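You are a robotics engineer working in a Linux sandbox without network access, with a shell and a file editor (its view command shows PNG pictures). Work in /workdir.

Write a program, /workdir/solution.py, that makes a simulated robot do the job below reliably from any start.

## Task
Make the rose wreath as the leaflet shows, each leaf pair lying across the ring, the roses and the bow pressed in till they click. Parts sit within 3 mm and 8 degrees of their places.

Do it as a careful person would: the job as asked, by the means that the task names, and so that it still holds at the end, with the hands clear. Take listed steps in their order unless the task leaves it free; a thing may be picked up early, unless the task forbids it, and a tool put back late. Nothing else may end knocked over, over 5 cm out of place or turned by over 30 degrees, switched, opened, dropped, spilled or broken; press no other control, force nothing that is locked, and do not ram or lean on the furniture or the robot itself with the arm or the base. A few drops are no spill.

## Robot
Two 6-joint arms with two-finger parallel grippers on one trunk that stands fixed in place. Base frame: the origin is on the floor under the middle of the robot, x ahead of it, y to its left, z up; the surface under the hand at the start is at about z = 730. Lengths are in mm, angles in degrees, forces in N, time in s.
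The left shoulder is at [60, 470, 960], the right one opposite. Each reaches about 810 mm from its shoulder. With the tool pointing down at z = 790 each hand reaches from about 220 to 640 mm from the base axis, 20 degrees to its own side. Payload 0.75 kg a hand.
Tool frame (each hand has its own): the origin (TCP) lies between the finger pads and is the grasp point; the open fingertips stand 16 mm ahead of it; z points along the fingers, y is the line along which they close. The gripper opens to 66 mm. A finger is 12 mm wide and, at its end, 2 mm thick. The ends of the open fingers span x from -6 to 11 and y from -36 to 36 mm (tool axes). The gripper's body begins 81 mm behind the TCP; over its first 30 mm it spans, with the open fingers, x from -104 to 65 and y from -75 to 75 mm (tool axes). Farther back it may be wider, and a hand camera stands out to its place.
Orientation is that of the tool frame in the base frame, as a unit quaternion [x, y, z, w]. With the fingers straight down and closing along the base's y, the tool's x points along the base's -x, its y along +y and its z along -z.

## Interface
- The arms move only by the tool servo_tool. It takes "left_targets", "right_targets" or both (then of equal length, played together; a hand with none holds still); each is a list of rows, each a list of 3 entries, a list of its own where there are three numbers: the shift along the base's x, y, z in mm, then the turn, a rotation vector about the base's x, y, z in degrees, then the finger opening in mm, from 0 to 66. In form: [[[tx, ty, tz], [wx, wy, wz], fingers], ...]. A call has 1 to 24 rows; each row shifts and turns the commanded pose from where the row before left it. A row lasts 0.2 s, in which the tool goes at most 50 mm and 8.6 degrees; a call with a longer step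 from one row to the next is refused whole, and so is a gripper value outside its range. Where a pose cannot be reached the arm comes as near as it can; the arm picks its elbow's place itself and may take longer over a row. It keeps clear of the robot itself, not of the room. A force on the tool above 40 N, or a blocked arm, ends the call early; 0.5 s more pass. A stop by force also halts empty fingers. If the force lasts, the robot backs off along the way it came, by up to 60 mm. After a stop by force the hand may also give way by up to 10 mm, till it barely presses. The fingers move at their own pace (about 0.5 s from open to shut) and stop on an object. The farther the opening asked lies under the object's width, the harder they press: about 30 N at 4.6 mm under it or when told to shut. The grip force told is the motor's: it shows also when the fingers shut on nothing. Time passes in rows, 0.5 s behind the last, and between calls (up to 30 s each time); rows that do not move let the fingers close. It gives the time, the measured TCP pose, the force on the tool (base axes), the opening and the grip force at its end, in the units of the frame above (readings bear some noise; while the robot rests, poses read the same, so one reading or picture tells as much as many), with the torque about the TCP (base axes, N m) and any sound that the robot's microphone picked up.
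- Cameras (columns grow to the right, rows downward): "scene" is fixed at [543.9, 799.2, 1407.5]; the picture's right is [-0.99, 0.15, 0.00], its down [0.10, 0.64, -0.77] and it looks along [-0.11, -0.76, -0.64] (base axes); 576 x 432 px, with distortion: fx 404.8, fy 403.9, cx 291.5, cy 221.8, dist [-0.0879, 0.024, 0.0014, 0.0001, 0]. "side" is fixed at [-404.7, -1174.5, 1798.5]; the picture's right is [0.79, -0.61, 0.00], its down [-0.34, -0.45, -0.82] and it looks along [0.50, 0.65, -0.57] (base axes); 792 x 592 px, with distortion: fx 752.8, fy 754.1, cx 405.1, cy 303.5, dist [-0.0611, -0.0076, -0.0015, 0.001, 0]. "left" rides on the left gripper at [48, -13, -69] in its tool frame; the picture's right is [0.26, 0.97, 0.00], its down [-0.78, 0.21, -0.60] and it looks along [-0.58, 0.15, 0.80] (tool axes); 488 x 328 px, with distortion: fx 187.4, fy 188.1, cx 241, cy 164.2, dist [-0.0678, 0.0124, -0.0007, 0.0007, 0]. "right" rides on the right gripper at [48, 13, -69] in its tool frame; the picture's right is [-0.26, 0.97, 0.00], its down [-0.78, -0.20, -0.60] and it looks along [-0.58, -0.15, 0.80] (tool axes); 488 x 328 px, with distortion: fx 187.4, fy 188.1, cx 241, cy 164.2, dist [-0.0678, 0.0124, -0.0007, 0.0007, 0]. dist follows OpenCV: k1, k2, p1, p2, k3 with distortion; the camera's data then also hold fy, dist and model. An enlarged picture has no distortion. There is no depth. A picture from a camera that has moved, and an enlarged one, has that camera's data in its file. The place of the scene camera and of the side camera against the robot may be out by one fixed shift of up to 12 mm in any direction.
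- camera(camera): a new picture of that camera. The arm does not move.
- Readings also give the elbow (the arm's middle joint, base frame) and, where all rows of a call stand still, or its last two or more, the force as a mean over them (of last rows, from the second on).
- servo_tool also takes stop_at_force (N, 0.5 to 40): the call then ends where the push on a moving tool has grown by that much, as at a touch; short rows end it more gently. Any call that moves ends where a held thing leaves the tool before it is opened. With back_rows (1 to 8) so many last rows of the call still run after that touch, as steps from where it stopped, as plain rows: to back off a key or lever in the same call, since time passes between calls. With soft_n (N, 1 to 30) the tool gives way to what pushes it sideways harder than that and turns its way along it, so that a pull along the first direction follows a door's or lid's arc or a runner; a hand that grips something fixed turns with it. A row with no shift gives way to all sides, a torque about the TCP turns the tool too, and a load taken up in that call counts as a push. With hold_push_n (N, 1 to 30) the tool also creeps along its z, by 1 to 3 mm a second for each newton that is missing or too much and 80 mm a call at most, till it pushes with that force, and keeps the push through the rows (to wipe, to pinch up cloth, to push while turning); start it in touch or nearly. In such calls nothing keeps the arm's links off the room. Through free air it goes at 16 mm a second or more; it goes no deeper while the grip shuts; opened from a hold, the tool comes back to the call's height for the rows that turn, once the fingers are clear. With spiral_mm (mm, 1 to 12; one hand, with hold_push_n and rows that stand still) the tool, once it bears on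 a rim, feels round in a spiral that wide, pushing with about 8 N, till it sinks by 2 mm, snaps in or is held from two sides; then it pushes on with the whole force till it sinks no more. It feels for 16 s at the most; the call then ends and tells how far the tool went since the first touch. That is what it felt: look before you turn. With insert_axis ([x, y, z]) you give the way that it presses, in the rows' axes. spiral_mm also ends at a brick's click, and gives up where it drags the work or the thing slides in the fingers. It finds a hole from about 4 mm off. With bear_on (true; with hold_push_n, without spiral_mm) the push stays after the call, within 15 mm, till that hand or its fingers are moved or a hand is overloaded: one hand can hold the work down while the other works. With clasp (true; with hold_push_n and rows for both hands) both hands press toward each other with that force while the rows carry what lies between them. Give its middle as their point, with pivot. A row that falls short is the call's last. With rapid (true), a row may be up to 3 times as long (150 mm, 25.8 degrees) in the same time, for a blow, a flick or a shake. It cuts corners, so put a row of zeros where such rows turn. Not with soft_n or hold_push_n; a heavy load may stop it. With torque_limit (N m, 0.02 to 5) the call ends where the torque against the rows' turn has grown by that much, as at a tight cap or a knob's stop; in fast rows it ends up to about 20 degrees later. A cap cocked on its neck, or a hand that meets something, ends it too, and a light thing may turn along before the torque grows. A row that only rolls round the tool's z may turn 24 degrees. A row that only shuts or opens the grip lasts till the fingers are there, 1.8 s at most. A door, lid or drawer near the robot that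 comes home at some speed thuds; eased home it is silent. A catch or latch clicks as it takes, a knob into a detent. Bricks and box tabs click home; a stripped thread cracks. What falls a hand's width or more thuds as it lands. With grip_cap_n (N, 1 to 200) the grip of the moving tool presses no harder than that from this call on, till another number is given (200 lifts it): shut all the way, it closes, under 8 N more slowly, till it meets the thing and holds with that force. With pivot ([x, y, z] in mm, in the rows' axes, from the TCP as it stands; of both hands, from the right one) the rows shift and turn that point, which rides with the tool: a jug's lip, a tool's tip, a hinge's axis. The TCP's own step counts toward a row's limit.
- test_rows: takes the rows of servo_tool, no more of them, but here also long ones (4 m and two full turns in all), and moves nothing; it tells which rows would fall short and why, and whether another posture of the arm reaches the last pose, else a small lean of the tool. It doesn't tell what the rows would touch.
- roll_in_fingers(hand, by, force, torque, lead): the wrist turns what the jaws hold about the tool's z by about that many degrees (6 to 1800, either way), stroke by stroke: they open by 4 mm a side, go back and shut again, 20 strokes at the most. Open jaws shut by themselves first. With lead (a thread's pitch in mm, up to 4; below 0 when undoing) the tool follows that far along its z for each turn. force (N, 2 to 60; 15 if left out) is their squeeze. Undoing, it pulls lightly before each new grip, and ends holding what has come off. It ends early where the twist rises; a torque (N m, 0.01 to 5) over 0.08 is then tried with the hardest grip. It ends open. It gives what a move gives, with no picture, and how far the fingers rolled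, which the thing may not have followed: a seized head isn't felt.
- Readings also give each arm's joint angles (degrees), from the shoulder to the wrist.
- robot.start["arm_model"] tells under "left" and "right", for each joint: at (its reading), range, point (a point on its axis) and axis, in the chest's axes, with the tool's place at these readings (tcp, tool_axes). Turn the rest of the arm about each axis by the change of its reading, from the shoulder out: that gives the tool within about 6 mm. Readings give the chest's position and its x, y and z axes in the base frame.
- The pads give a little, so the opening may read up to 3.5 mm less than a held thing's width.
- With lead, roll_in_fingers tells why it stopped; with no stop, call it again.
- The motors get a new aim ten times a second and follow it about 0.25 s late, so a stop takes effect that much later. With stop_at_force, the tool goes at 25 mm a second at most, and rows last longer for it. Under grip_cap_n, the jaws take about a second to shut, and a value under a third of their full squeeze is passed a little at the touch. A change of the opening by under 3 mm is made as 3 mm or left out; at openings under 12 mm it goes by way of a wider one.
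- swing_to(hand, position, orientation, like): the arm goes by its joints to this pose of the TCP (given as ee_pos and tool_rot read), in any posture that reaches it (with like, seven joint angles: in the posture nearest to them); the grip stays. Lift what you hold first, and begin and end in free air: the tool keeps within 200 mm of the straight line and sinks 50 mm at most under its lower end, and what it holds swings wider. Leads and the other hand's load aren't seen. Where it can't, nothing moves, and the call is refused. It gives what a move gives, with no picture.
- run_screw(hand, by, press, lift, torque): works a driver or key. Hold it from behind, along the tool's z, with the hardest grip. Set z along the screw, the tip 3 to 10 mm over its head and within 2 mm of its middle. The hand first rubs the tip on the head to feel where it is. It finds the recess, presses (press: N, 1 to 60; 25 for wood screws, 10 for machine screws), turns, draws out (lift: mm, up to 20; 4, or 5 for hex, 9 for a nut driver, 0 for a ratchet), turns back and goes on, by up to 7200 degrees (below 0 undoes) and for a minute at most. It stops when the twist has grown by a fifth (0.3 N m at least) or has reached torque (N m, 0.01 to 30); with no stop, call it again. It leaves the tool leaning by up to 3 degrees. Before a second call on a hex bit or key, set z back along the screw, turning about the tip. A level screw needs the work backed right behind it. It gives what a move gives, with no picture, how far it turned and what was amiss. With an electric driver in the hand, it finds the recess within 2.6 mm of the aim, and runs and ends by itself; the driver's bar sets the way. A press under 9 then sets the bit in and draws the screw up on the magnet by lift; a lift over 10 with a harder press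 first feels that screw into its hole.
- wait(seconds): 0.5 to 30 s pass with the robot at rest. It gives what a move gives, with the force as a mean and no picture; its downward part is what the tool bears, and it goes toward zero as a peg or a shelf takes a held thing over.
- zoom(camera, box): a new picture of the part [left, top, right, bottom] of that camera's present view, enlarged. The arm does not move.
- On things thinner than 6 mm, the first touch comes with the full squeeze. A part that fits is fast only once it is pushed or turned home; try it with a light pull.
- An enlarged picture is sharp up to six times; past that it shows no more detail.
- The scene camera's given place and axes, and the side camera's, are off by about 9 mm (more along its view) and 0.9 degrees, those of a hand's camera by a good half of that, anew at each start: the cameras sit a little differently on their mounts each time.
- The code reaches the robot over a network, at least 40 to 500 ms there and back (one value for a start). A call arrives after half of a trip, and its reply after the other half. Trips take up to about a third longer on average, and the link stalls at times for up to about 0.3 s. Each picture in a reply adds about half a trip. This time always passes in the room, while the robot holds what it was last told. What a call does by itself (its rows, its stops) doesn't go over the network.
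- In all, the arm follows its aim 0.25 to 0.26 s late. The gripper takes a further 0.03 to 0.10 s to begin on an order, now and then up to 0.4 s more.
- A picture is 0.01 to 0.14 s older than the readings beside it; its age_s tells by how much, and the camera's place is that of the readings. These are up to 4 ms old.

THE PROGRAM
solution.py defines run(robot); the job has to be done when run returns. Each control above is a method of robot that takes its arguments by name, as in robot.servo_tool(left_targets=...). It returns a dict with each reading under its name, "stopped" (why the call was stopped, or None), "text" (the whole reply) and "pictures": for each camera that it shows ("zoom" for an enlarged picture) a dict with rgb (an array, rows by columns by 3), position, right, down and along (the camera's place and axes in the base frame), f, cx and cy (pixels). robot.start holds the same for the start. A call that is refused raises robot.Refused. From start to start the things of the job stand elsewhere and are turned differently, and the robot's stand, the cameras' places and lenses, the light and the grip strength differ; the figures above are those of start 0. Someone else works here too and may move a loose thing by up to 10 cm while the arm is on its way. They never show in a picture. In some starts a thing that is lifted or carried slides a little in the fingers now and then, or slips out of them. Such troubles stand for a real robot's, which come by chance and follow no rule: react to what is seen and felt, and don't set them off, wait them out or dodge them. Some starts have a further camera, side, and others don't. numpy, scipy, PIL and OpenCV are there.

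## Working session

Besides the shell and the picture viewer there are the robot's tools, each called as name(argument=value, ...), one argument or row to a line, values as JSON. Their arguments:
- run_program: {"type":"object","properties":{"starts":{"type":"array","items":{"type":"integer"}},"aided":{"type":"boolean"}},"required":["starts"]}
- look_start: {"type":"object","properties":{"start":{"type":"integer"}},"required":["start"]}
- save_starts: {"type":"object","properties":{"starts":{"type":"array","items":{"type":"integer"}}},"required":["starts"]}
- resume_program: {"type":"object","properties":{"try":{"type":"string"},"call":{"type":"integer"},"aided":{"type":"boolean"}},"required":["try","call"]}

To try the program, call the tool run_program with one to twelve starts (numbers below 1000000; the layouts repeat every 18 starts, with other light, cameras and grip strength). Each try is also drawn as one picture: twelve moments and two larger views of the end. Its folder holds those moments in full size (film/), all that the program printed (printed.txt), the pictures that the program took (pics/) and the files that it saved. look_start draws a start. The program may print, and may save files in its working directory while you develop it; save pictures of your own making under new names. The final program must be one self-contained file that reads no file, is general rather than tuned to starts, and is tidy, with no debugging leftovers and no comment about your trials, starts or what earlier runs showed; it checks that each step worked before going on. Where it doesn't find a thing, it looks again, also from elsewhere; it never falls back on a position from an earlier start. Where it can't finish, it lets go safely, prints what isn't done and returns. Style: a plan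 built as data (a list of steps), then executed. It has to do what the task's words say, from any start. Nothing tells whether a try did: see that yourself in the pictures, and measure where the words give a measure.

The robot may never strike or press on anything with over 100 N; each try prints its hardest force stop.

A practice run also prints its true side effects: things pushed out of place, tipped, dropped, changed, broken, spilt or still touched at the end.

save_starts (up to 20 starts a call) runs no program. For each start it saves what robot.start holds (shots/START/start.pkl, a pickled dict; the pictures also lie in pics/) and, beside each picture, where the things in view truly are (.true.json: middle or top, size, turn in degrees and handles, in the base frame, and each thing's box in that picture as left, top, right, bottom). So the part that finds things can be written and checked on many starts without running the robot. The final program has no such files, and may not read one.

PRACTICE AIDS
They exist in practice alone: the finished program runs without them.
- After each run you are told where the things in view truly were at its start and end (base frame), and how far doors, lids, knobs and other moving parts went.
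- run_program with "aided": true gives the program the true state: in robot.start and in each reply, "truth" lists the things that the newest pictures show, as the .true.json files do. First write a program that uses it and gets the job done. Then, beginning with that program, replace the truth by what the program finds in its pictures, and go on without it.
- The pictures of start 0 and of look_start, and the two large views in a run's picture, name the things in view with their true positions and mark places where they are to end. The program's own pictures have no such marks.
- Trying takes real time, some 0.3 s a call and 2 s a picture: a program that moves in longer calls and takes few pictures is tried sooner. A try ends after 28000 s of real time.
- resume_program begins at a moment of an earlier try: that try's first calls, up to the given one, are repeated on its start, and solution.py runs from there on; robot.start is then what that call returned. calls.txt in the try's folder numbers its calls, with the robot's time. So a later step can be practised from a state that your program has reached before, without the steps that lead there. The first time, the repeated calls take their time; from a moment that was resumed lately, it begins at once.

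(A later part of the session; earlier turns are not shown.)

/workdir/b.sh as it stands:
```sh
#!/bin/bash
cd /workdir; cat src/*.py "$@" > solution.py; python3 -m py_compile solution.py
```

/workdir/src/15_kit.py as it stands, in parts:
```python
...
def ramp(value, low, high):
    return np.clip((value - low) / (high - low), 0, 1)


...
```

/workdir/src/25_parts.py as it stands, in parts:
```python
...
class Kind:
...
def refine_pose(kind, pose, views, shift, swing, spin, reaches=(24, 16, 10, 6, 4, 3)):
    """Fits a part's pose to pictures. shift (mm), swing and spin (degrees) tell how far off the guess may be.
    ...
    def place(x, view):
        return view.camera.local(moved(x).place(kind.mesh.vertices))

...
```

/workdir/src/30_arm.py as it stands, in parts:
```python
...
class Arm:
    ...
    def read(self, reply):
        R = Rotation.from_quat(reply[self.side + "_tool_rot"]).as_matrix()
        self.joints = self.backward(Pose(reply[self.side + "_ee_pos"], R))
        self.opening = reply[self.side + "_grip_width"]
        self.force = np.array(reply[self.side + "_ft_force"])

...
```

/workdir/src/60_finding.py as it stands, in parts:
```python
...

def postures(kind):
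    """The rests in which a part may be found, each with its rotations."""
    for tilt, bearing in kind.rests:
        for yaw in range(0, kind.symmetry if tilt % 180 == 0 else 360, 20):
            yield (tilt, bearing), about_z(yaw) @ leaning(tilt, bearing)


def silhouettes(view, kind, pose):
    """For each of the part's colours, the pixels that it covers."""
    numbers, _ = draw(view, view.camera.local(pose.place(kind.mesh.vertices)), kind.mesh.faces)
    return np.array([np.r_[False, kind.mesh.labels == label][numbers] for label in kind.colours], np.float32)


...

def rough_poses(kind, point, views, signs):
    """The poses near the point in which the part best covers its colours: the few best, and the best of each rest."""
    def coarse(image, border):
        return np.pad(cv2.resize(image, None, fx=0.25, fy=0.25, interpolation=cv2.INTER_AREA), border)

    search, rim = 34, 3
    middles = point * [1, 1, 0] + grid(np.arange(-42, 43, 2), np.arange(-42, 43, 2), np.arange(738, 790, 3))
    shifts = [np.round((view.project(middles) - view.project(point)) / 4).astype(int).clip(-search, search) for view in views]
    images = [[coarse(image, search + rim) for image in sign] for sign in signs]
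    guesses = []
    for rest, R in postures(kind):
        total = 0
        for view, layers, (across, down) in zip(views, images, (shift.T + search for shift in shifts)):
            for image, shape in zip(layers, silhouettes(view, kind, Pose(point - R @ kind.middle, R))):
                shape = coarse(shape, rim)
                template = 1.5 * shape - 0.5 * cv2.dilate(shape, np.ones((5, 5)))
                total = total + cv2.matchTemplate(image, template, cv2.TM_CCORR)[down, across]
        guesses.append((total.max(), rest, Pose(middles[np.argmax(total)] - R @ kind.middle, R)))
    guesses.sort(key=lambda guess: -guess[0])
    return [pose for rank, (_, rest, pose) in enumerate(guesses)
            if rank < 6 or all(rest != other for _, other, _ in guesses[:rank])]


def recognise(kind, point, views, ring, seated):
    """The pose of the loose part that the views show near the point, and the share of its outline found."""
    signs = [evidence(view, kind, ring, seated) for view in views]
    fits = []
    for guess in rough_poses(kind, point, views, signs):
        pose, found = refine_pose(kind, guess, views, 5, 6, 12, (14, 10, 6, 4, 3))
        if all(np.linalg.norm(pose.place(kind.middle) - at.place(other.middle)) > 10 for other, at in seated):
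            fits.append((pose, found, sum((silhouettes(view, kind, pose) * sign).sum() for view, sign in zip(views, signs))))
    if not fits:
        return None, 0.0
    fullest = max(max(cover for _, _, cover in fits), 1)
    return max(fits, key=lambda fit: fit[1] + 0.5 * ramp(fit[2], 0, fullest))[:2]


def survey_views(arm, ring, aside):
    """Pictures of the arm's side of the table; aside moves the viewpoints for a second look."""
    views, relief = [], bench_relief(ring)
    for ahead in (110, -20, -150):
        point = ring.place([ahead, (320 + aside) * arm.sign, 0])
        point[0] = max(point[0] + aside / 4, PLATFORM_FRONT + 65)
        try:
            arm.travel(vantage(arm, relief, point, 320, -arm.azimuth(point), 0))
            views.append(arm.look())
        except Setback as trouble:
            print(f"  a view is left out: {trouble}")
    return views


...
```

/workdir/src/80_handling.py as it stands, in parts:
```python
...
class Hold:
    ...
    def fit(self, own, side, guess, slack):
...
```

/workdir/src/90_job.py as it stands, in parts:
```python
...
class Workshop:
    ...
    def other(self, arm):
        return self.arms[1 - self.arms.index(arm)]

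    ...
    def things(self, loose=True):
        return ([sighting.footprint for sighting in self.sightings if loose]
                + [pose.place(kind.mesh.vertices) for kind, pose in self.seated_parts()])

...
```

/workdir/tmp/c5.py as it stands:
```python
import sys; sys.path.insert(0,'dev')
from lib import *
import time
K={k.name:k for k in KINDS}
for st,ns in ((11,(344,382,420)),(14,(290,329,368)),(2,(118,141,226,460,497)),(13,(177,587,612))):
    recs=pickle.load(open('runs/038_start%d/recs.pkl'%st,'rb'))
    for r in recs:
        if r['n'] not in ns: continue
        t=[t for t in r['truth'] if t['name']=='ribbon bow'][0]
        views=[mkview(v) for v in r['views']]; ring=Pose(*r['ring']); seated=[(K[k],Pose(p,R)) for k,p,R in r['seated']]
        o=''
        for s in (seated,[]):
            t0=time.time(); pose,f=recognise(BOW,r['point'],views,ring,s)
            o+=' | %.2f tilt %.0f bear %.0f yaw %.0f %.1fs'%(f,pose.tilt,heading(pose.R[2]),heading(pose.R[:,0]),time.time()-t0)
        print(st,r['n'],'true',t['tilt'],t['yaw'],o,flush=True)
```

```bash
cd /workdir && python3 - <<'E'
p='src/60_finding.py'; s=open(p).read()
s=s.replace('''def postures(kind):
    """The rests in which a part may be found, each with its rotations."""
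    for tilt, bearing in kind.rests:
''','''def odd_rests(kind):
    """Tilts and bearings spread over all the ways in which a part can lie on or between other things."""
    return [(tilt, bearing) for tilt in range(15, 180, 25)
            for bearing in np.arange(0, kind.symmetry, 28 / np.sin(np.radians(tilt)))]


def postures(kind, rests):
    """Each of the rests with its rotations."""
    for tilt, bearing in rests:
''')
s=s.replace("def rough_poses(kind, point, views, signs):","def rough_poses(kind, rests, point, views, signs):")
s=s.replace("the few best, and the best of each rest.","the few best, then one for each rest.")
s=s.replace("for rest, R in postures(kind):","for rest, R in postures(kind, rests):")
old=s[s.index("    fits = []\n    for guess in rough_poses"):s.index("def survey_views")]
new='''    fits = []
    for rests in (kind.rests, odd_rests(kind)):
        for guess in rough_poses(kind, rests, point, views, signs)[:20]:
            pose, found = refine_pose(kind, guess, views, 5, 6, 12, (14, 10, 6, 4, 3))
            if all(np.linalg.norm(pose.place(kind.middle) - at.place(other.middle)) > 10 for other, at in seated):
                cover = sum((silhouettes(view, kind, pose) * sign).sum() for view, sign in zip(views, signs))
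                fits.append((pose, found, cover))
        if any(found > 0.7 for _, found, _ in fits):
            break
    fullest = max([1] + [cover for _, _, cover in fits])
    return max(fits, key=lambda fit: fit[1] + 0.5 * ramp(fit[2], 0, fullest), default=(None, 0.0))[:2]


'''
s=s.replace(old,new)
open(p,'w').write(s)
E
python3 tmp/c5.py
```

```text
11 344 true 125 -92.0  | 0.79 tilt 125 bear -90 yaw -92 12.7s | 0.79 tilt 125 bear -90 yaw -92 11.5s
11 382 true 125 -92.0  | 0.79 tilt 126 bear -91 yaw -92 12.6s | 0.79 tilt 126 bear -91 yaw -92 12.2s
11 420 true 125 -92.0  | 0.85 tilt 125 bear -90 yaw -92 11.1s | 0.85 tilt 125 bear -90 yaw -92 9.2s
14 290 true 66 -2.0  | 0.76 tilt 66 bear -180 yaw -3 9.7s | 0.76 tilt 66 bear -180 yaw -3 10.8s
14 329 true 66 -2.0  | 0.78 tilt 66 bear -179 yaw -3 9.9s | 0.77 tilt 66 bear -179 yaw -3 9.8s
14 368 true 66 -2.0  | 0.66 tilt 66 bear -179 yaw -3 9.4s | 0.65 tilt 66 bear -179 yaw -3 9.3s
2 118 true 66 -3.0  | 0.63 tilt 66 bear 180 yaw -2 14.1s | 0.64 tilt 66 bear 180 yaw -3 12.2s
2 141 true 66 -3.0  | 0.67 tilt 66 bear -180 yaw -3 10.1s | 0.66 tilt 66 bear -180 yaw -3 11.2s
2 226 true 64 -10.0  | 0.69 tilt 64 bear -173 yaw -11 9.4s | 0.69 tilt 64 bear -173 yaw -11 10.4s
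2 460 true 66 42.0  | 0.74 tilt 66 bear 180 yaw 42 11.2s | 0.74 tilt 66 bear 180 yaw 42 10.9s
2 497 true 66 42.0  | 0.79 tilt 66 bear -179 yaw 41 11.0s | 0.78 tilt 66 bear -180 yaw 41 10.8s
13 177 true 180 153.0  | 0.34 tilt 89 bear 144 yaw 24 10.8s | 0.34 tilt 89 bear 144 yaw 24 10.8s
13 587 true 49 -80.0  | 0.67 tilt 49 bear -68 yaw -80 10.3s | 0.67 tilt 49 bear -68 yaw -80 10.9s
13 612 true 49 -80.0  | 0.70 tilt 49 bear -68 yaw -80 11.3s | 0.69 tilt 49 bear -68 yaw -80 11.2s
```

```bash
cd /workdir && mkdir -p tmp/src_ctx10a && cp src/*.py tmp/src_ctx10a/ && ./b.sh dev/spy.py dev/trace.py
```

```text
(no output)
```

run_program(
  starts=[41,43,44,46,48,49,51,52,53,58],
  aided=true,
)

```text
start 41: the program ran to its end; ended at 1666 s after 885 calls; force stops 0; side effects: none; picture: runs/039_start41/film.png
truly, at the start (base frame, mm): leaf pair middle [277.0, -111.0, 752.0], turned 102.0 degrees; leaf pair middle [454.0, -151.0, 749.0], turned 66.0 degrees; leaf pair middle [538.0, -203.0, 752.0], turned 169.0 degrees; leaf pair middle [519.0, -126.0, 752.0], turned -126.0 degrees; leaf pair middle [341.0, -344.0, 746.0], turned -173.0 degrees; leaf pair middle [320.0, -265.0, 752.0], turned -143.0 degrees; leaf pair middle [481.0, -283.0, 752.0], turned -22.0 degrees; ribbon bow middle [431.0, 274.0, 747.0], turned 67.0 degrees; pink rose middle [314.0, 454.0, 759.0], turned -90.0 degrees; red rose middle [340.0, 545.0, 750.0], turned 138.0 degrees; pink rose middle [448.0, 520.0, 750.0], turned 131.0 degrees; pink rose middle [314.0, 374.0, 759.0], turned -90.0 degrees; red rose middle [399.0, 375.0, 759.0], turned -90.0 degrees; pink rose middle [484.0, 375.0, 759.0], turned -90.0 degrees; wreath ring middle [433.0, 100.0, 744.0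], turned -90.0 degrees; wreath project board middle [414.0, 100.0, 741.0], turned -90.0 degrees
truly, at the end (base frame, mm): leaf pair middle [482.0, 178.0, 755.0], turned 52.0 degrees; leaf pair middle [479.0, 21.0, 755.0], turned 129.0 degrees; leaf pair middle [327.0, 60.0, 755.0], turned -156.0 degrees; leaf pair middle [330.0, 146.0, 755.0], turned -29.0 degrees; leaf pair middle [518.0, 99.0, 755.0], turned -1.0 degrees; leaf pair middle [393.0, 4.0, 755.0], turned -104.0 degrees; leaf pair middle [398.0, 199.0, 755.0], turned -79.0 degrees; ribbon bow middle [304.0, 104.0, 757.0], turned -91.0 degrees; pink rose middle [357.0, 180.0, 759.0], turned -169.0 degrees; red rose middle [443.0, 197.0, 759.0], turned -110.0 degrees; pink rose middle [354.0, 24.0, 759.0], turned -36.0 degrees; pink rose middle [510.0, 142.0, 759.0], turned -3.0 degrees; red rose middle [438.0, 2.0, 759.0], turned -54.0 degrees; pink rose middle [507.0, 56.0, 759.0], turned 102.0 degrees; wreath project board middle [414.0, 100.0, 741.0], turned -90.0 degrees; wreath ring middle [432.0, 100.0, 744.0], turned -91.0 degrees

start 43: the program ran to its end; ended at 1930 s after 974 calls; force stops 0; side effects: none; picture: runs/039_start43/film.png
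truly, at the start (base frame, mm): leaf pair middle [372.0, -378.0, 746.0], turned 160.0 degrees; leaf pair middle [409.0, -207.0, 745.0], turned 148.0 degrees; leaf pair middle [523.0, -175.0, 755.0], turned -90.0 degrees; leaf pair middle [647.0, -210.0, 752.0], turned 12.0 degrees; leaf pair middle [399.0, -290.0, 755.0], turned -90.0 degrees; leaf pair middle [476.0, -365.0, 746.0], turned 5.0 degrees; leaf pair middle [567.0, -308.0, 752.0], turned -120.0 degrees; ribbon bow middle [606.0, 230.0, 747.0], turned 142.0 degrees; pink rose middle [418.0, 468.0, 750.0], turned 9.0 degrees; red rose middle [499.0, 404.0, 759.0], turned -90.0 degrees; pink rose middle [632.0, 444.0, 747.0], turned 179.0 degrees; pink rose middle [636.0, 387.0, 756.0], turned -164.0 degrees; red rose middle [499.0, 324.0, 759.0], turned -90.0 degrees; pink rose middle [528.0, 500.0, 750.0], turned 57.0 degrees; wreath project board middle [514.0, 50.0, 741.0], turned -90.0 degrees; wreath ring middle [533.0, 50.0, 744.0], turned -90.0 degrees
truly, at the end (base frame, mm): leaf pair middle [494.0, 148.0, 755.0], turned 106.0 degrees; leaf pair middle [429.0, 92.0, 755.0], turned -25.0 degrees; leaf pair middle [583.0, -26.0, 755.0], turned -51.0 degrees; leaf pair middle [500.0, -47.0, 755.0], turned -99.0 degrees; leaf pair middle [580.0, 131.0, 755.0], turned 53.0 degrees; leaf pair middle [619.0, 53.0, 755.0], turned -1.0 degrees; leaf pair middle [430.0, 5.0, 755.0], turned -153.0 degrees; ribbon bow middle [405.0, 49.0, 757.0], turned -89.0 degrees; pink rose middle [455.0, 128.0, 759.0], turned 160.0 degrees; red rose middle [544.0, -46.0, 759.0], turned -61.0 degrees; pink rose middle [458.0, -29.0, 759.0], turned -136.0 degrees; pink rose middle [608.0, 96.0, 759.0], turned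 -103.0 degrees; red rose middle [540.0, 150.0, 759.0], turned 29.0 degrees; pink rose middle [610.0, 10.0, 759.0], turned 124.0 degrees

start 44: the program ran to its end; ended at 1630 s after 933 calls; force stops 0; side effects: none; picture: runs/039_start44/film.png
truly, at the start (base frame, mm): leaf pair middle [286.0, -310.0, 739.0], turned -94.0 degrees; leaf pair middle [470.0, -192.0, 745.0], turned 162.0 degrees; leaf pair middle [593.0, -314.0, 752.0], turned 103.0 degrees; leaf pair middle [535.0, -225.0, 755.0], turned -90.0 degrees; leaf pair middle [352.0, -438.0, 746.0], turned 24.0 degrees; leaf pair middle [487.0, -309.0, 745.0], turned 147.0 degrees; leaf pair middle [529.0, -398.0, 743.0], turned -156.0 degrees; ribbon bow middle [418.0, 172.0, 747.0], turned 180.0 degrees; pink rose middle [364.0, 354.0, 759.0], turned -90.0 degrees; red rose middle [445.0, 415.0, 750.0], turned 172.0 degrees; pink rose middle [523.0, 439.0, 750.0], turned 13.0 degrees; pink rose middle [372.0, 433.0, 750.0], turned -99.0 degrees; red rose middle [449.0, 274.0, 759.0], turned -90.0 degrees; pink rose middle [587.0, 317.0, 756.0], turned 90.0 degrees; wreath ring middle [483.0, 0.0, 744.0], turned -90.0 degrees; wreath project board middle [464.0, 0.0, 741.0], turned -90.0 degrees
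truly, at the end (base frame, mm): leaf pair middle [379.0, -43.0, 755.0], turned -158.0 degrees; leaf pair middle [446.0, -97.0, 755.0], turned 78.0 degrees; leaf pair middle [449.0, 97.0, 755.0], turned 100.0 degrees; leaf pair middle [569.0, -1.0, 755.0], turned 2.0 degrees; leaf pair middle [533.0, 78.0, 755.0], turned -131.0 degrees; leaf pair middle [531.0, -79.0, 755.0], turned 128.0 degrees; leaf pair middle [380.0, 44.0, 755.0], turned 154.0 degrees; ribbon bow middle [355.0, 1.0, 757.0], turned -90.0 degrees; pink rose middle [407.0, -77.0, 759.0], turned 29.0 degrees; red rose middle [492.0, 96.0, 759.0], turned -138.0 degrees; pink rose middle [407.0, 79.0, 759.0], turned 153.0 degrees; pink rose middle [559.0, -45.0, 759.0], turned -55.0 degrees; red rose middle [490.0, -98.0, 759.0], turned 135.0 degrees; pink rose middle [561.0, 42.0, 759.0], turned 16.0 degrees

start 46: the program ran to its end; ended at 1699 s after 964 calls; force stops 0; side effects: none; picture: runs/039_start46/film.png
truly, at the start (base frame, mm): leaf pair middle [383.0, -322.0, 752.0], turned -87.0 degrees; leaf pair middle [461.0, -275.0, 755.0], turned -90.0 degrees; leaf pair middle [624.0, -415.0, 752.0], turned 86.0 degrees; leaf pair middle [669.0, -302.0, 752.0], turned 178.0 degrees; leaf pair middle [401.0, -431.0, 752.0], turned 82.0 degrees; leaf pair middle [487.0, -447.0, 752.0], turned -62.0 degrees; leaf pair middle [573.0, -397.0, 752.0], turned -105.0 degrees; ribbon bow middle [411.0, 114.0, 751.0], turned -60.0 degrees; pink rose middle [414.0, 304.0, 759.0], turned -90.0 degrees; red rose middle [415.0, 392.0, 750.0], turned -176.0 degrees; pink rose middle [584.0, 304.0, 759.0], turned -90.0 degrees; pink rose middle [564.0, 395.0, 750.0], turned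 -135.0 degrees; red rose middle [487.0, 261.0, 756.0], turned -46.0 degrees; pink rose middle [623.0, 230.0, 756.0], turned 28.0 degrees; wreath project board middle [514.0, -50.0, 741.0], turned -90.0 degrees; wreath ring middle [533.0, -50.0, 744.0], turned -90.0 degrees
truly, at the end (base frame, mm): leaf pair middle [619.0, -51.0, 755.0], turned -1.0 degrees; leaf pair middle [500.0, 50.0, 755.0], turned -82.0 degrees; leaf pair middle [430.0, -3.0, 755.0], turned 154.0 degrees; leaf pair middle [584.0, 28.0, 755.0], turned 50.0 degrees; leaf pair middle [495.0, -145.0, 755.0], turned -105.0 degrees; leaf pair middle [429.0, -90.0, 755.0], turned 25.0 degrees; leaf pair middle [580.0, -129.0, 755.0], turned -53.0 degrees; ribbon bow middle [406.0, -45.0, 757.0], turned -90.0 degrees; pink rose middle [610.0, -7.0, 759.0], turned 135.0 degrees; red rose middle [539.0, -146.0, 759.0], turned 161.0 degrees; pink rose middle [455.0, -125.0, 759.0], turned 161.0 degrees; pink rose middle [608.0, -94.0, 759.0], turned 114.0 degrees; red rose middle [545.0, 49.0, 759.0], turned 10.0 degrees; pink rose middle [460.0, 31.0, 759.0], turned -28.0 degrees

start 48: the program ran to its end; ended at 1563 s after 995 calls; force stops 0; side effects: none; picture: runs/039_start48/film.png
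truly, at the start (base frame, mm): leaf pair middle [366.0, -252.0, 752.0], turned 139.0 degrees; leaf pair middle [609.0, -390.0, 752.0], turned -77.0 degrees; leaf pair middle [653.0, -292.0, 752.0], turned -65.0 degrees; leaf pair middle [463.0, -302.0, 749.0], turned 61.0 degrees; leaf pair middle [399.0, -390.0, 755.0], turned -90.0 degrees; leaf pair middle [504.0, -491.0, 746.0], turned 170.0 degrees; leaf pair middle [539.0, -366.0, 752.0], turned 44.0 degrees; ribbon bow middle [511.0, 135.0, 747.0], turned -46.0 degrees; pink rose middle [414.0, 304.0, 759.0], turned -90.0 degrees; red rose middle [499.0, 304.0, 759.0], turned -90.0 degrees; pink rose middle [465.0, 396.0, 750.0], turned 5.0 degrees; pink rose middle [414.0, 224.0, 759.0], turned -90.0 degrees; red rose middle [499.0, 224.0, 759.0], turned -90.0 degrees; pink rose middle [621.0, 235.0, 756.0], turned 129.0 degrees; wreath project board middle [514.0, -50.0, 741.0], turned -90.0 degrees; wreath ring middle [533.0, -50.0, 744.0], turned -90.0 degrees
truly, at the end (base frame, mm): leaf pair middle [578.0, -130.0, 755.0], turned -52.0 degrees; leaf pair middle [493.0, -147.0, 755.0], turned 74.0 degrees; leaf pair middle [498.0, 48.0, 755.0], turned -80.0 degrees; leaf pair middle [618.0, -53.0, 755.0], turned 178.0 degrees; leaf pair middle [426.0, -91.0, 755.0], turned -154.0 degrees; leaf pair middle [581.0, 26.0, 755.0], turned -131.0 degrees; leaf pair middle [429.0, -5.0, 755.0], turned 152.0 degrees; ribbon bow middle [403.0, -48.0, 757.0], turned -89.0 degrees; pink rose middle [608.0, -9.0, 759.0], turned 137.0 degrees; red rose middle [537.0, -148.0, 759.0], turned 25.0 degrees; pink rose middle [606.0, -96.0, 759.0], turned 149.0 degrees; pink rose middle [458.0, 30.0, 759.0], turned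 14.0 degrees; red rose middle [543.0, 47.0, 759.0], turned 8.0 degrees; pink rose middle [452.0, -126.0, 759.0], turned 119.0 degrees

start 49: the program ran to its end; ended at 1555 s after 910 calls; force stops 0; side effects: none; picture: runs/039_start49/film.png
truly, at the start (base frame, mm): leaf pair middle [295.0, -274.0, 746.0], turned -89.0 degrees; leaf pair middle [429.0, -198.0, 748.0], turned 119.0 degrees; leaf pair middle [473.0, -225.0, 755.0], turned -90.0 degrees; leaf pair middle [573.0, -220.0, 745.0], turned 67.0 degrees; leaf pair middle [349.0, -340.0, 755.0], turned -90.0 degrees; leaf pair middle [411.0, -340.0, 755.0], turned -90.0 degrees; leaf pair middle [516.0, -388.0, 752.0], turned 29.0 degrees; ribbon bow middle [343.0, 174.0, 753.0], turned -173.0 degrees; pink rose middle [585.0, 420.0, 750.0], turned 133.0 degrees; red rose middle [510.0, 438.0, 750.0], turned 41.0 degrees; pink rose middle [423.0, 415.0, 750.0], turned 178.0 degrees; pink rose middle [345.0, 309.0, 756.0], turned -12.0 degrees; red rose middle [563.0, 307.0, 756.0], turned -154.0 degrees; pink rose middle [347.0, 415.0, 750.0], turned -86.0 degrees; wreath ring middle [483.0, 0.0, 744.0], turned -90.0 degrees; wreath project board middle [464.0, 0.0, 741.0], turned -90.0 degrees
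truly, at the end (base frame, mm): leaf pair middle [531.0, -78.0, 755.0], turned 128.0 degrees; leaf pair middle [447.0, 98.0, 755.0], turned 101.0 degrees; leaf pair middle [569.0, 0.0, 755.0], turned 178.0 degrees; leaf pair middle [446.0, -97.0, 755.0], turned 77.0 degrees; leaf pair middle [378.0, -42.0, 755.0], turned 25.0 degrees; leaf pair middle [379.0, 44.0, 755.0], turned -23.0 degrees; leaf pair middle [531.0, 79.0, 755.0], turned 48.0 degrees; ribbon bow middle [354.0, 1.0, 757.0], turned -89.0 degrees; pink rose middle [558.0, -43.0, 759.0], turned 150.0 degrees; red rose middle [491.0, -96.0, 759.0], turned 17.0 degrees; pink rose middle [406.0, -77.0, 759.0], turned -34.0 degrees; pink rose middle [558.0, 44.0, 759.0], turned 162.0 degrees; red rose middle [491.0, 99.0, 759.0], turned 98.0 degrees; pink rose middle [407.0, 80.0, 759.0], turned 53.0 degrees

start 51: the program ran to its end; ended at 1428 s after 878 calls; force stops 0; side effects: none; picture: runs/039_start51/film.png
truly, at the start (base frame, mm): leaf pair middle [324.0, -483.0, 752.0], turned -15.0 degrees; leaf pair middle [291.0, -395.0, 746.0], turned 83.0 degrees; leaf pair middle [472.0, -308.0, 755.0], turned 93.0 degrees; leaf pair middle [574.0, -345.0, 752.0], turned -39.0 degrees; leaf pair middle [370.0, -538.0, 746.0], turned -11.0 degrees; leaf pair middle [405.0, -361.0, 752.0], turned -95.0 degrees; leaf pair middle [539.0, -452.0, 752.0], turned -135.0 degrees; ribbon bow middle [322.0, 80.0, 749.0], turned -39.0 degrees; pink rose middle [364.0, 254.0, 759.0], turned -90.0 degrees; red rose middle [607.0, 361.0, 750.0], turned -64.0 degrees; pink rose middle [481.0, 318.0, 750.0], turned 21.0 degrees; pink rose middle [573.0, 270.0, 756.0], turned 131.0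 degrees; red rose middle [449.0, 174.0, 759.0], turned -90.0 degrees; pink rose middle [534.0, 174.0, 759.0], turned -90.0 degrees; wreath ring middle [483.0, -100.0, 744.0], turned -90.0 degrees; wreath project board middle [464.0, -100.0, 741.0], turned -90.0 degrees
truly, at the end (base frame, mm): leaf pair middle [378.0, -61.0, 755.0], turned -26.0 degrees; leaf pair middle [445.0, -5.0, 755.0], turned -77.0 degrees; leaf pair middle [530.0, -23.0, 755.0], turned 52.0 degrees; leaf pair middle [380.0, -147.0, 755.0], turned 26.0 degrees; leaf pair middle [449.0, -200.0, 755.0], turned -102.0 degrees; leaf pair middle [569.0, -100.0, 755.0], turned -178.0 degrees; leaf pair middle [533.0, -179.0, 755.0], turned 131.0 degrees; ribbon bow middle [355.0, -104.0, 757.0], turned -88.0 degrees; pink rose middle [559.0, -143.0, 759.0], turned 180.0 degrees; red rose middle [494.0, -199.0, 759.0], turned -49.0 degrees; pink rose middle [559.0, -57.0, 759.0], turned -49.0 degrees; pink rose middle [408.0, -182.0, 759.0], turned -130.0 degrees; red rose middle [490.0, -4.0, 759.0], turned 3.0 degrees; pink rose middle [406.0, -25.0, 759.0], turned -58.0 degrees; wreath ring middle [483.0, -101.0, 744.0], turned -89.0 degrees

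start 52: the program ran to its end; ended at 1618 s after 955 calls; force stops 0; side effects: none; picture: runs/039_start52/film.png
truly, at the start (base frame, mm): leaf pair middle [355.0, -274.0, 752.0], turned 93.0 degrees; leaf pair middle [461.0, -175.0, 755.0], turned -90.0 degrees; leaf pair middle [548.0, -148.0, 752.0], turned -66.0 degrees; leaf pair middle [620.0, -293.0, 752.0], turned -60.0 degrees; leaf pair middle [399.0, -290.0, 755.0], turned -90.0 degrees; leaf pair middle [461.0, -290.0, 755.0], turned -90.0 degrees; leaf pair middle [553.0, -389.0, 746.0], turned -30.0 degrees; ribbon bow middle [464.0, 231.0, 747.0], turned -81.0 degrees; pink rose middle [414.0, 404.0, 759.0], turned -90.0 degrees; red rose middle [499.0, 404.0, 759.0], turned -90.0 degrees; pink rose middle [637.0, 433.0, 756.0], turned -41.0 degrees; pink rose middle [414.0, 324.0, 759.0], turned -90.0 degrees; red rose middle [542.0, 497.0, 750.0], turned -76.0 degrees; pink rose middle [416.0, 492.0, 750.0], turned -56.0 degrees; wreath ring middle [533.0, 50.0, 744.0], turned -90.0 degrees; wreath project board middle [514.0, 50.0, 741.0], turned -90.0 degrees
truly, at the end (base frame, mm): leaf pair middle [580.0, 130.0, 755.0], turned -131.0 degrees; leaf pair middle [427.0, 93.0, 755.0], turned -26.0 degrees; leaf pair middle [581.0, -26.0, 755.0], turned -50.0 degrees; leaf pair middle [428.0, 6.0, 755.0], turned 27.0 degrees; leaf pair middle [618.0, 52.0, 755.0], turned -178.0 degrees; leaf pair middle [497.0, -47.0, 755.0], turned 77.0 degrees; leaf pair middle [495.0, 148.0, 755.0], turned -78.0 degrees; ribbon bow middle [404.0, 50.0, 757.0], turned -90.0 degrees; pink rose middle [457.0, -28.0, 759.0], turned -3.0 degrees; red rose middle [539.0, 149.0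, 759.0], turned 57.0 degrees; pink rose middle [455.0, 129.0, 759.0], turned 49.0 degrees; pink rose middle [608.0, 95.0, 759.0], turned 17.0 degrees; red rose middle [542.0, -47.0, 759.0], turned -57.0 degrees; pink rose middle [609.0, 8.0, 759.0], turned -51.0 degrees

start 53: the program ran to its end; ended at 1460 s after 914 calls; force stops 0; side effects: none; picture: runs/039_start53/film.png
truly, at the start (base frame, mm): leaf pair middle [314.0, -216.0, 752.0], turned 57.0 degrees; leaf pair middle [607.0, -298.0, 752.0], turned 62.0 degrees; leaf pair middle [473.0, -225.0, 755.0], turned -90.0 degrees; leaf pair middle [535.0, -225.0, 755.0], turned -90.0 degrees; leaf pair middle [403.0, -432.0, 746.0], turned -56.0 degrees; leaf pair middle [438.0, -307.0, 745.0], turned -14.0 degrees; leaf pair middle [495.0, -419.0, 739.0], turned 161.0 degrees; ribbon bow middle [365.0, 183.0, 753.0], turned -141.0 degrees; pink rose middle [364.0, 354.0, 759.0], turned -90.0 degrees; red rose middle [525.0, 424.0, 750.0], turned -63.0 degrees; pink rose middle [369.0, 448.0, 750.0], turned -35.0 degrees; pink rose middle [364.0, 274.0, 759.0], turned -90.0 degrees; red rose middle [444.0, 432.0, 750.0], turned -167.0 degrees; pink rose middle [575.0, 340.0, 756.0], turned -177.0 degrees; wreath ring middle [483.0, 0.0, 744.0], turned -90.0 degrees; wreath project board middle [464.0, 0.0, 741.0], turned -90.0 degrees
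truly, at the end (base frame, mm): leaf pair middle [443.0, -97.0, 755.0], turned 77.0 degrees; leaf pair middle [380.0, 46.0, 755.0], turned 151.0 degrees; leaf pair middle [569.0, -5.0, 755.0], turned 1.0 degrees; leaf pair middle [451.0, 97.0, 755.0], turned -82.0 degrees; leaf pair middle [534.0, 75.0, 755.0], turned -130.0 degrees; leaf pair middle [528.0, -82.0, 755.0], turned -54.0 degrees; leaf pair middle [378.0, -40.0, 755.0], turned 22.0 degrees; ribbon bow middle [355.0, 3.0, 757.0], turned -90.0 degrees; pink rose middle [410.0, 80.0, 759.0], turned 78.0 degrees; red rose middle [494.0, 96.0, 759.0], turned 130.0 degrees; pink rose middle [558.0, -47.0, 759.0], turned 16.0 degrees; pink rose middle [561.0, 39.0, 759.0], turned 14.0 degrees; red rose middle [488.0, -99.0, 759.0], turned 23.0 degrees; pink rose middle [403.0, -77.0, 759.0], turned 173.0 degrees

start 58: the program ran to its end; ended at 1675 s after 944 calls; force stops 0; side effects: none; picture: runs/039_start58/film.png
truly, at the start (base frame, mm): leaf pair middle [399.0, -125.0, 755.0], turned -90.0 degrees; leaf pair middle [360.0, -225.0, 752.0], turned -94.0 degrees; leaf pair middle [472.0, -100.0, 752.0], turned -48.0 degrees; leaf pair middle [630.0, -160.0, 752.0], turned -148.0 degrees; leaf pair middle [415.0, -271.0, 752.0], turned -95.0 degrees; leaf pair middle [461.0, -240.0, 755.0], turned -90.0 degrees; leaf pair middle [571.0, -283.0, 752.0], turned -154.0 degrees; ribbon bow middle [501.0, 298.0, 747.0], turned 106.0 degrees; pink rose middle [394.0, 415.0, 756.0], turned 38.0 degrees; red rose middle [499.0, 454.0, 759.0], turned -90.0 degrees; pink rose middle [640.0, 520.0, 750.0], turned 82.0 degrees; pink rose middle [496.0, 547.0, 750.0], turned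 -73.0 degrees; red rose middle [499.0, 374.0, 759.0], turned -90.0 degrees; pink rose middle [416.0, 536.0, 750.0], turned -44.0 degrees; wreath ring middle [533.0, 100.0, 744.0], turned -90.0 degrees; wreath project board middle [514.0, 100.0, 741.0], turned -90.0 degrees
truly, at the end (base frame, mm): leaf pair middle [577.0, 180.0, 755.0], turned -128.0 degrees; leaf pair middle [426.0, 141.0, 755.0], turned -24.0 degrees; leaf pair middle [497.0, 2.0, 755.0], turned -103.0 degrees; leaf pair middle [428.0, 54.0, 755.0], turned -152.0 degrees; leaf pair middle [492.0, 197.0, 755.0], turned -75.0 degrees; leaf pair middle [617.0, 103.0, 755.0], turned 1.0 degrees; leaf pair middle [581.0, 24.0, 755.0], turned -50.0 degrees; ribbon bow middle [403.0, 97.0, 757.0], turned -90.0 degrees; pink rose middle [608.0, 60.0, 759.0], turned 92.0 degrees; red rose middle [537.0, 198.0, 759.0], turned -6.0 degrees; pink rose middle [606.0, 147.0, 759.0], turned 56.0 degrees; pink rose middle [457.0, 20.0, 759.0], turned -29.0 degrees; red rose middle [542.0, 3.0, 759.0], turned -23.0 degrees; pink rose middle [452.0, 177.0, 759.0], turned 80.0 degrees
```

```bash
cd /workdir; cat dev/s.sh; for d in runs/039_start*; do echo "== $d"; grep -E "setback|left out|Error|not done|made|END|thud|move stopped" $d/log.txt | cut -c1-150; done; ls runs/039_start41 | grep -v jpg; cat runs/039_start41/printed.txt | head
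```

```text
#!/bin/bash
# short summary of a log
grep -E 'setback|PRESS|PUTDOWN|stopped: [a-zA-Z]|END|Error|not done|track|move stopped' $1/log.txt | cut -c1-${2:-130}
== runs/039_start41
  #559 move stopped left stopped in row 16 (left hand): the held thing left the tool; the commanded pose is now the measured 
  setback: the left arm did not get there: stopped in row 16 (left hand): the held thing left the tool; the commanded pose is now the measured one
the wreath is made
END calls 885 robot time 1666.0 real 1091 cpu 66
== runs/039_start43
  setback: the leaf pair is no longer where it was seen
  setback: the bow sits too far askew in the fingers
the wreath is made
END calls 974 robot time 1929.9 real 1119 cpu 75
== runs/039_start44
  #678 move stopped left stopped in row 6 (left hand): the held thing left the tool; the commanded pose is now the measured o
  setback: the red rose could not be brought to its place: stopped in row 6 (left hand): the held thing left the tool; the commanded pose is now the m
  setback: the red rose got away from the closing fingers
the wreath is made
END calls 933 robot time 1630.1 real 1024 cpu 70
== runs/039_start46
  setback: the leaf pair got away from the closing fingers
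the wreath is made
END calls 964 robot time 1699.4 real 1054 cpu 94
== runs/039_start48
  #96 move stopped right out of reach
  setback: the leaf pair could not be brought to its place: out of reach
  setback: the leaf pair sits too far askew in the fingers
the wreath is made
END calls 995 robot time 1562.9 real 1074 cpu 82
== runs/039_start49
the wreath is made
END calls 910 robot time 1554.8 real 991 cpu 72
== runs/039_start51
  setback: there is no leaf pair where one was expected
the wreath is made
END calls 878 robot time 1428.0 real 1004 cpu 94
== runs/039_start52
  #99 move stopped right out of reach
  setback: the leaf pair could not be brought to its place: out of reach
the wreath is made
END calls 955 robot time 1618.0 real 1062 cpu 77
== runs/039_start53
  setback: the leaf pair is no longer where it was seen
the wreath is made
END calls 914 robot time 1460.1 real 971 cpu 75
== runs/039_start58
  setback: the leaf pair is no longer where it was seen
the wreath is made
END calls 944 robot time 1675.3 real 1078 cpu 76
calls.txt
film
film.png
keep.pkl
log.txt
moves.pkl
pics
printed.txt
recs.pkl
solution.py
```

View /workdir/runs/039_start43/film.png

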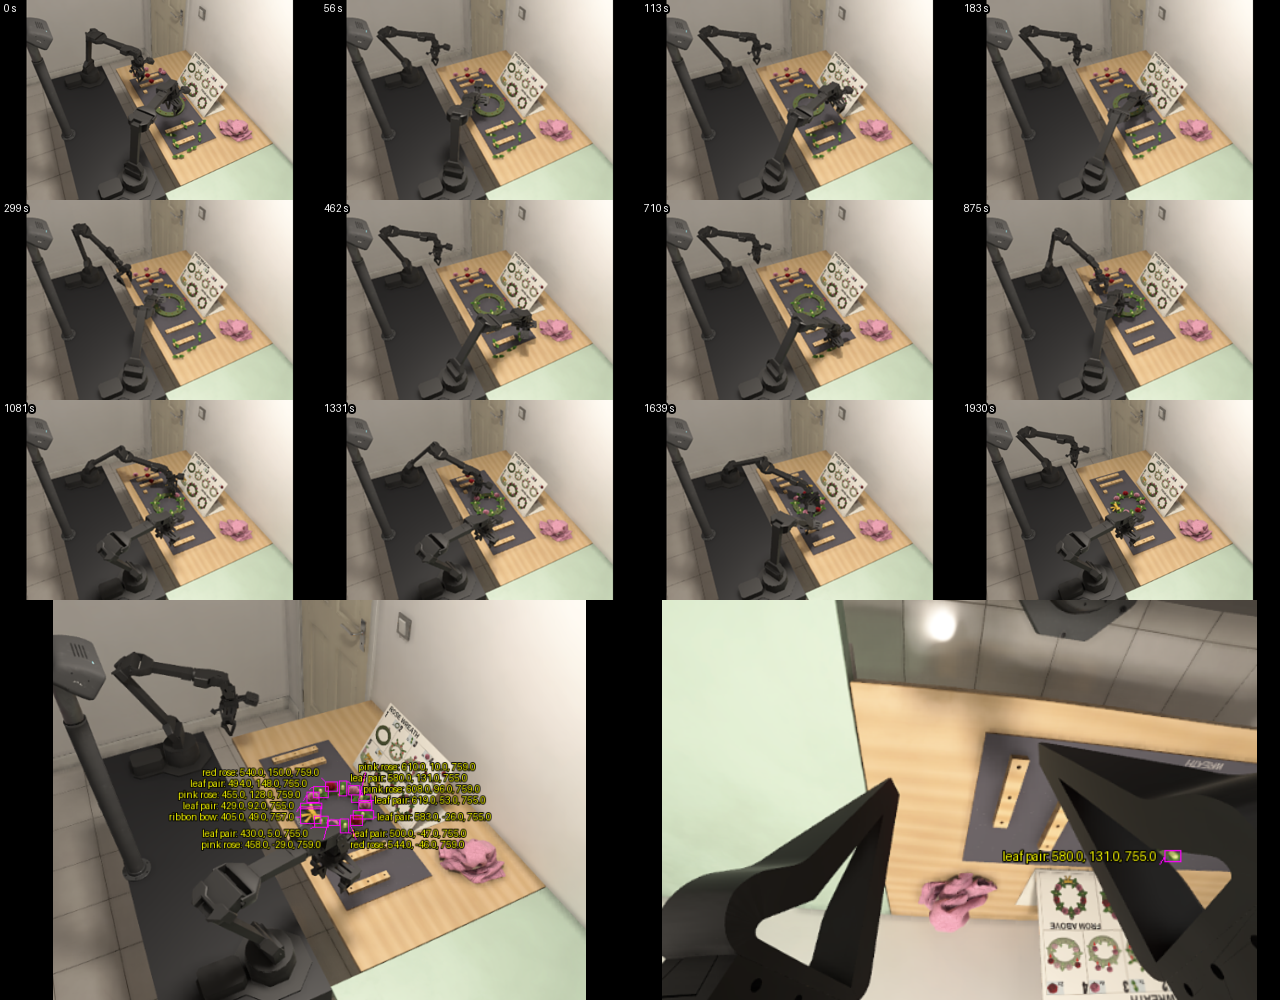

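```bash
cd /workdir && for s in 48 52; do echo "== $s"; grep -n -B14 -A3 "out of reach" runs/039_start$s/log.txt | cut -c1-230 | head -24; done; echo; grep -B12 -A6 "too far askew" runs/039_start48/log.txt | cut -c1-230;  echo; grep -B8 -A8 "too far askew" runs/039_start43/log.txt | cut -c1-230
```

```text
== 48
3-  #10 ring [500.8 -47.5 752. ] off [-18.2   2.5   0. ]
4-calibrate the right arm
5-calibrate the left arm
6-set leaf pair 1 of 7
7-  #75 survey [('leaf', [348.0, -249.0], 0.83), ('leaf', [382.0, -387.0], 0.86), ('leaf', [447.0, -301.0], 0.64), ('leaf', [486.0, -485.0], 0.97), ('leaf', [521.0, -365.0], 0.92), ('leaf', [592.0, -387.0], 0.8), ('leaf', [636.0, 
8-  #80 recognise 0.92 tip [ 346.8 -249.8  736.7] c [ 347.  -249.7  753.2] yaw 139.0 tilt 0.9 TRUE leaf [ 347.8 -249.5  752. ] yaw 139.0 tilt 0
9-  #80 route 3.39 right hole 0 spin -150 pitch -35 h 25.5 roll 0 picklean 36 margins 25 6 [600.8 -47.5 739. ] tilt 0 w 13  
10-  #83 settle 3.0 calls 1 [-0.5  1.2  0.9]
11-  #84 refine 0.91 d [ 0.6 -0.4 -1.3] tip [ 347.7 -250.2  735.5] c [ 347.7 -250.1  752. ] yaw 138.8 tilt 0.3 TRUE leaf [ 347.8 -249.5  752. ] yaw 139.0 tilt 0
12-  #85 settle 2.0 calls 1 [-0.9 -0.1 -0.3]
13-  #86 settle 1.5 calls 1 [1.1 0.2 0.6]
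14-  #90 sight f 0.85 0.85 g 6.4 sq -0.00 dheld [-0.5  0.4  0. ] [-0.3 -0.4  0.3] off [0. 0. 0.] tip [ 347.4 -251.5  791.5] c [ 347.4 -251.3  808. ] yaw 138.7 tilt 0.6 TRUE leaf [ 347.8 -250.5  808. ] yaw 139.0 tilt 1
15-  #95 sight f 0.79 g 6.7 sq -0.02 dheld [-2.5 -0.7  0.7] [-2.7 -4.6  5.3] off [0. 0. 0.] tip [595.2 -48.9 780.9] c [596.6 -48.3 797.3] yaw -6.0 tilt 5.3 TRUE leaf [598.8 -47.5 799. ] yaw -10.0 tilt 1
16-  #95 lookout [-39.6 300.7 134.2] margin 19
17:  #96 move stopped right out of reach
18:  setback: the leaf pair could not be brought to its place: out of reach
19-  #105 TOPPLED g 6.7
20-  #110 track [0. 0. 0.] 0.0
21-  #125 survey [('leaf', [357.0, 64.0], 0.36), ('leaf', [380.0, -387.0], 0.84), ('leaf', [450.0, -296.0], 0.59), ('leaf', [483.0, -482.0], 0.94), ('leaf', [520.0, -364.0], 0.96), ('leaf', [592.0, -386.0], 0.79), ('leaf', [637.0,
== 52
6-set leaf pair 1 of 7
7-  #75 survey [('leaf', [359.0, -269.0], 0.82), ('leaf', [403.0, -285.0], 0.93), ('leaf', [465.0, -286.0], 0.91), ('leaf', [465.0, -170.0], 0.93), ('leaf', [557.0, -382.0], 1.02), ('leaf', [552.0, -142.0], 0.93), ('leaf', [624.0,
8-  #80 recognise 0.96 tip [ 550.  -144.4  736.1] c [ 550.  -144.5  752.6] yaw 113.8 tilt 0.3 TRUE leaf [ 549.7 -145.   752. ] yaw -66.0 tilt 0
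9-  #80 route 4.45 right hole 12 spin 75 pitch -35 h 27.5 roll 0 picklean 35 margins 17 7 [583.  -25.1 739. ] tilt 0 w 13  
10-  #85 settle 3.0 calls 2 [-0.3  0.6 -1.4]
11-  #86 refine 0.92 d [ 0.1 -1.   0.3] tip [ 550.  -145.4  736.4] c [ 550.1 -145.5  752.9] yaw 113.8 tilt 0.4 TRUE leaf [ 549.7 -145.   752. ] yaw -66.0 tilt 0
12-  #87 settle 2.0 calls 1 [-1.7 -0.2 -0.4]
13-  #88 settle 1.5 calls 1 [-0.5 -0.6  0.4]
14-  #92 sight f 0.75 0.75 g 6.2 sq 0.01 dheld [ 0.1  0.7 -0.9] [ 0.5  7.  -1.5] off [0. 0. 0.] tip [ 553.6 -146.2  795.4] c [ 551.4 -146.6  811.8] yaw 114.5 tilt 7.6 TRUE leaf [ 551.7 -145.   811. ] yaw -65.0 tilt 13
15-  #95 sight f 0.77 g 6.2 sq 0.00 dheld [ 0.4 -0.1  0. ] [0.4 1.5 0.1] off [0. 0. 0.] tip [584.6 -26.5 791.5] c [584.1 -26.8 808. ] yaw 128.4 tilt 2.0 TRUE leaf [583.7 -26.  807. ] yaw -51.0 tilt 6
16-  #95 lookout [-280.8  114.6  134.2] margin 21
17-  #97 bring 11 rel [-2.2  1.1  7.4]
18-  #98 eyelet moved [1.3 0.5 0. ]
19-  #99 sight f 0.86 g 6.2 sq -0.00 dheld [ 1.  -0.1  1.4] [0.2 4.  0.2] off [-0.2  1.4 -0.3] rel [-2.  2.  7.] rot [ 1.4 -3.3  0.2] F [-8.1 -7.4  0.9] [580.7 -23.  775. ] yaw -51.0 tilt 4
20:  #99 move stopped right out of reach
21:  setback: the leaf pair could not be brought to its place: out of reach
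22-  #108 TOPPLED g 6.2
23-  #113 track [0. 0. 0.] 0.0
24-  #128 survey [('leaf', [358.0, -269.0], 1.02), ('leaf', [376.0, -75.0], 0.54), ('leaf', [402.0, -286.0], 0.96), ('leaf', [465.0, -286.0], 0.94), ('leaf', [465.0, -171.0], 0.94), ('leaf', [555.0, -379.0], 1.05), ('leaf', [623.0

  #354 bring -4.5 rel [ 1.   0.5 -4.7]
  #356 sight f 0.79 g 6.4 sq 0.01 dheld [ 0. -0. -0.] [ 0.   0.2 -0.1] off [ 1.6 -1.2  0.2] rel [-0.1 -0.1 -4.5] rot [ 0.2 -2.5  0.2] F [1.3 0.7 1.8] [410.8 -91.5 764. ] yaw -152.0 tilt 2
  #357 twist 0.0 sink 5.0 [414.1 -92.2 743.6] F [2.4 1.4 2.2]
  #361 refine 0.93 d [-0.4 -0.3  0.3] tip [411.4 -91.6 739.2] c [411.4 -91.6 755.7] yaw 28.7 tilt 0.2 TRUE leaf [411.8 -91.5 755. ] yaw -151.0 tilt 0
set leaf pair 7 of 7
  #368 recognise 0.92 tip [ 484.3 -489.6  730. ] c [ 484.4 -489.7  746.5] yaw 169.9 tilt 0.3 TRUE leaf [ 485.8 -488.5  746. ] yaw 170.0 tilt 0
  #368 route 5.71 right hole 2 spin -195 pitch 44 h 24.5 roll 0 picklean 44 margins 7 3 [563.1  30.6 739. ] tilt 0 w 13  
  #372 settle 3.0 calls 2 [-0.8  0.1 -1.3]
  #373 refine 0.84 d [ 0.5  0.8 -0.4] tip [ 484.9 -488.9  729.7] c [ 484.9 -488.9  746.2] yaw 169.9 tilt 0.1 TRUE leaf [ 485.8 -488.5  746. ] yaw 170.0 tilt 0
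  #374 settle 2.0 calls 1 [-0.8  0.3 -0.3]
  #379 settle 1.5 calls 5 [-1.   0.6 -2.4]
  #383 sight f 0.78 0.77 g 6.7 sq 0.02 dheld [-1.6  0.4  2.6] [  2.3 -14.    2.1] off [0. 0. 0.] tip [ 488.  -489.3  788.2] c [ 484.4 -487.4  804.2] yaw 167.0 tilt 14.2 TRUE leaf [ 483.8 -485.5  805. ] yaw 168.0 tilt 13
  setback: the leaf pair sits too far askew in the fingers
  #391 TOPPLED g 6.7
  #396 track [0. 0. 0.] 0.0
  #411 survey [('leaf', [329.0, 81.0], 0.22), ('pink', [398.0, 311.0], 1.12), ('pink', [399.0, 229.0], 0.97), ('pink', [448.0, 401.0], 0.94), ('pink', [610.0, 238.0], 1.2), ('pink', [737.0, -427.0], 4.27), ('red ', [486.0, 227.0],
  #416 recognise 0.81 tip [346.4  84.  739. ] c [333.5  74.7 743.4] yaw -51.5 tilt 74.5 TRUE leaf [332.8  75.5 743. ] yaw 128.0 tilt 74
  #416 route 9.83 left hole None spin 90 pitch -70 h 29.5 roll 0 picklean 10 margins 29 21 [359.2  54.6 737.9] tilt 65 w 13  
  #419 settle 3.0 calls 1 [ 0.4  1.4 -0. ]

set bow 1 of 1
  #849 recognise 0.91 tip [583.3 213.4 737.2] c [595.2 228.5 748.2] yaw 142.1 tilt 21.9 TRUE ribb [596.  228.4 747. ] yaw 142.0 tilt 22
  #849 route 2.16 left hole 7 spin 0 pitch -6 h 32.0 roll 10 picklean 13 margins 7 11 [408.1  49.  739. ] tilt 0 w 17  
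  #854 settle 3.0 calls 2 [-0.4  0.2 -0.1]
  #855 refine 0.93 d [-0.   0.1  0.1] tip [583.6 213.2 737.3] c [595.3 228.5 748.3] yaw 142.3 tilt 22.2 TRUE ribb [596.  228.4 747. ] yaw 142.0 tilt 22
  #860 settle 2.0 calls 5 [-0.8 -0.2 -2.2]
  #863 settle 1.5 calls 3 [-0.   0.1 -0.3]
  #867 sight f 0.88 0.87 g 17.9 sq -0.01 dheld [0.4 0.9 1.7] [-0.3 -0.   0.2] off [0. 0. 0.] tip [585.2 211.2 793.1] c [597.  226.5 804. ] yaw 142.1 tilt 22.5 TRUE ribb [597.  227.4 803. ] yaw 142.0 tilt 22
  setback: the bow sits too far askew in the fingers
  #874 TOPPLED g 17.9
  #886 track [0. 0. 0.] -0.1
  #901 survey [('pink', [742.0, -330.0], 4.77), ('bow', [363.0, -67.0], 0.4)]
  #907 recognise 0.80 tip [362.4 -83.5 737.1] c [353.6 -67.9 750.2] yaw -109.6 tilt 42.1 TRUE ribb [353.  -68.6 750. ] yaw -110.0 tilt 42
  #907 route 1.85 right hole 7 spin -180 pitch 30 h 34.0 roll 0 picklean 12 margins 11 14 [408.1  49.  739. ] tilt 0 w 17  
  #910 settle 3.0 calls 1 [ 0.7 -0.2 -0.3]
  #911 refine 0.77 d [0.1 0.1 0.8] tip [362.5 -83.6 738.1] c [353.7 -67.9 751. ] yaw -109.9 tilt 42.6 TRUE ribb [353.  -68.6 750. ] yaw -110.0 tilt 42
  #912 settle 2.0 calls 1 [-0.7 -0.6  0.6]
```

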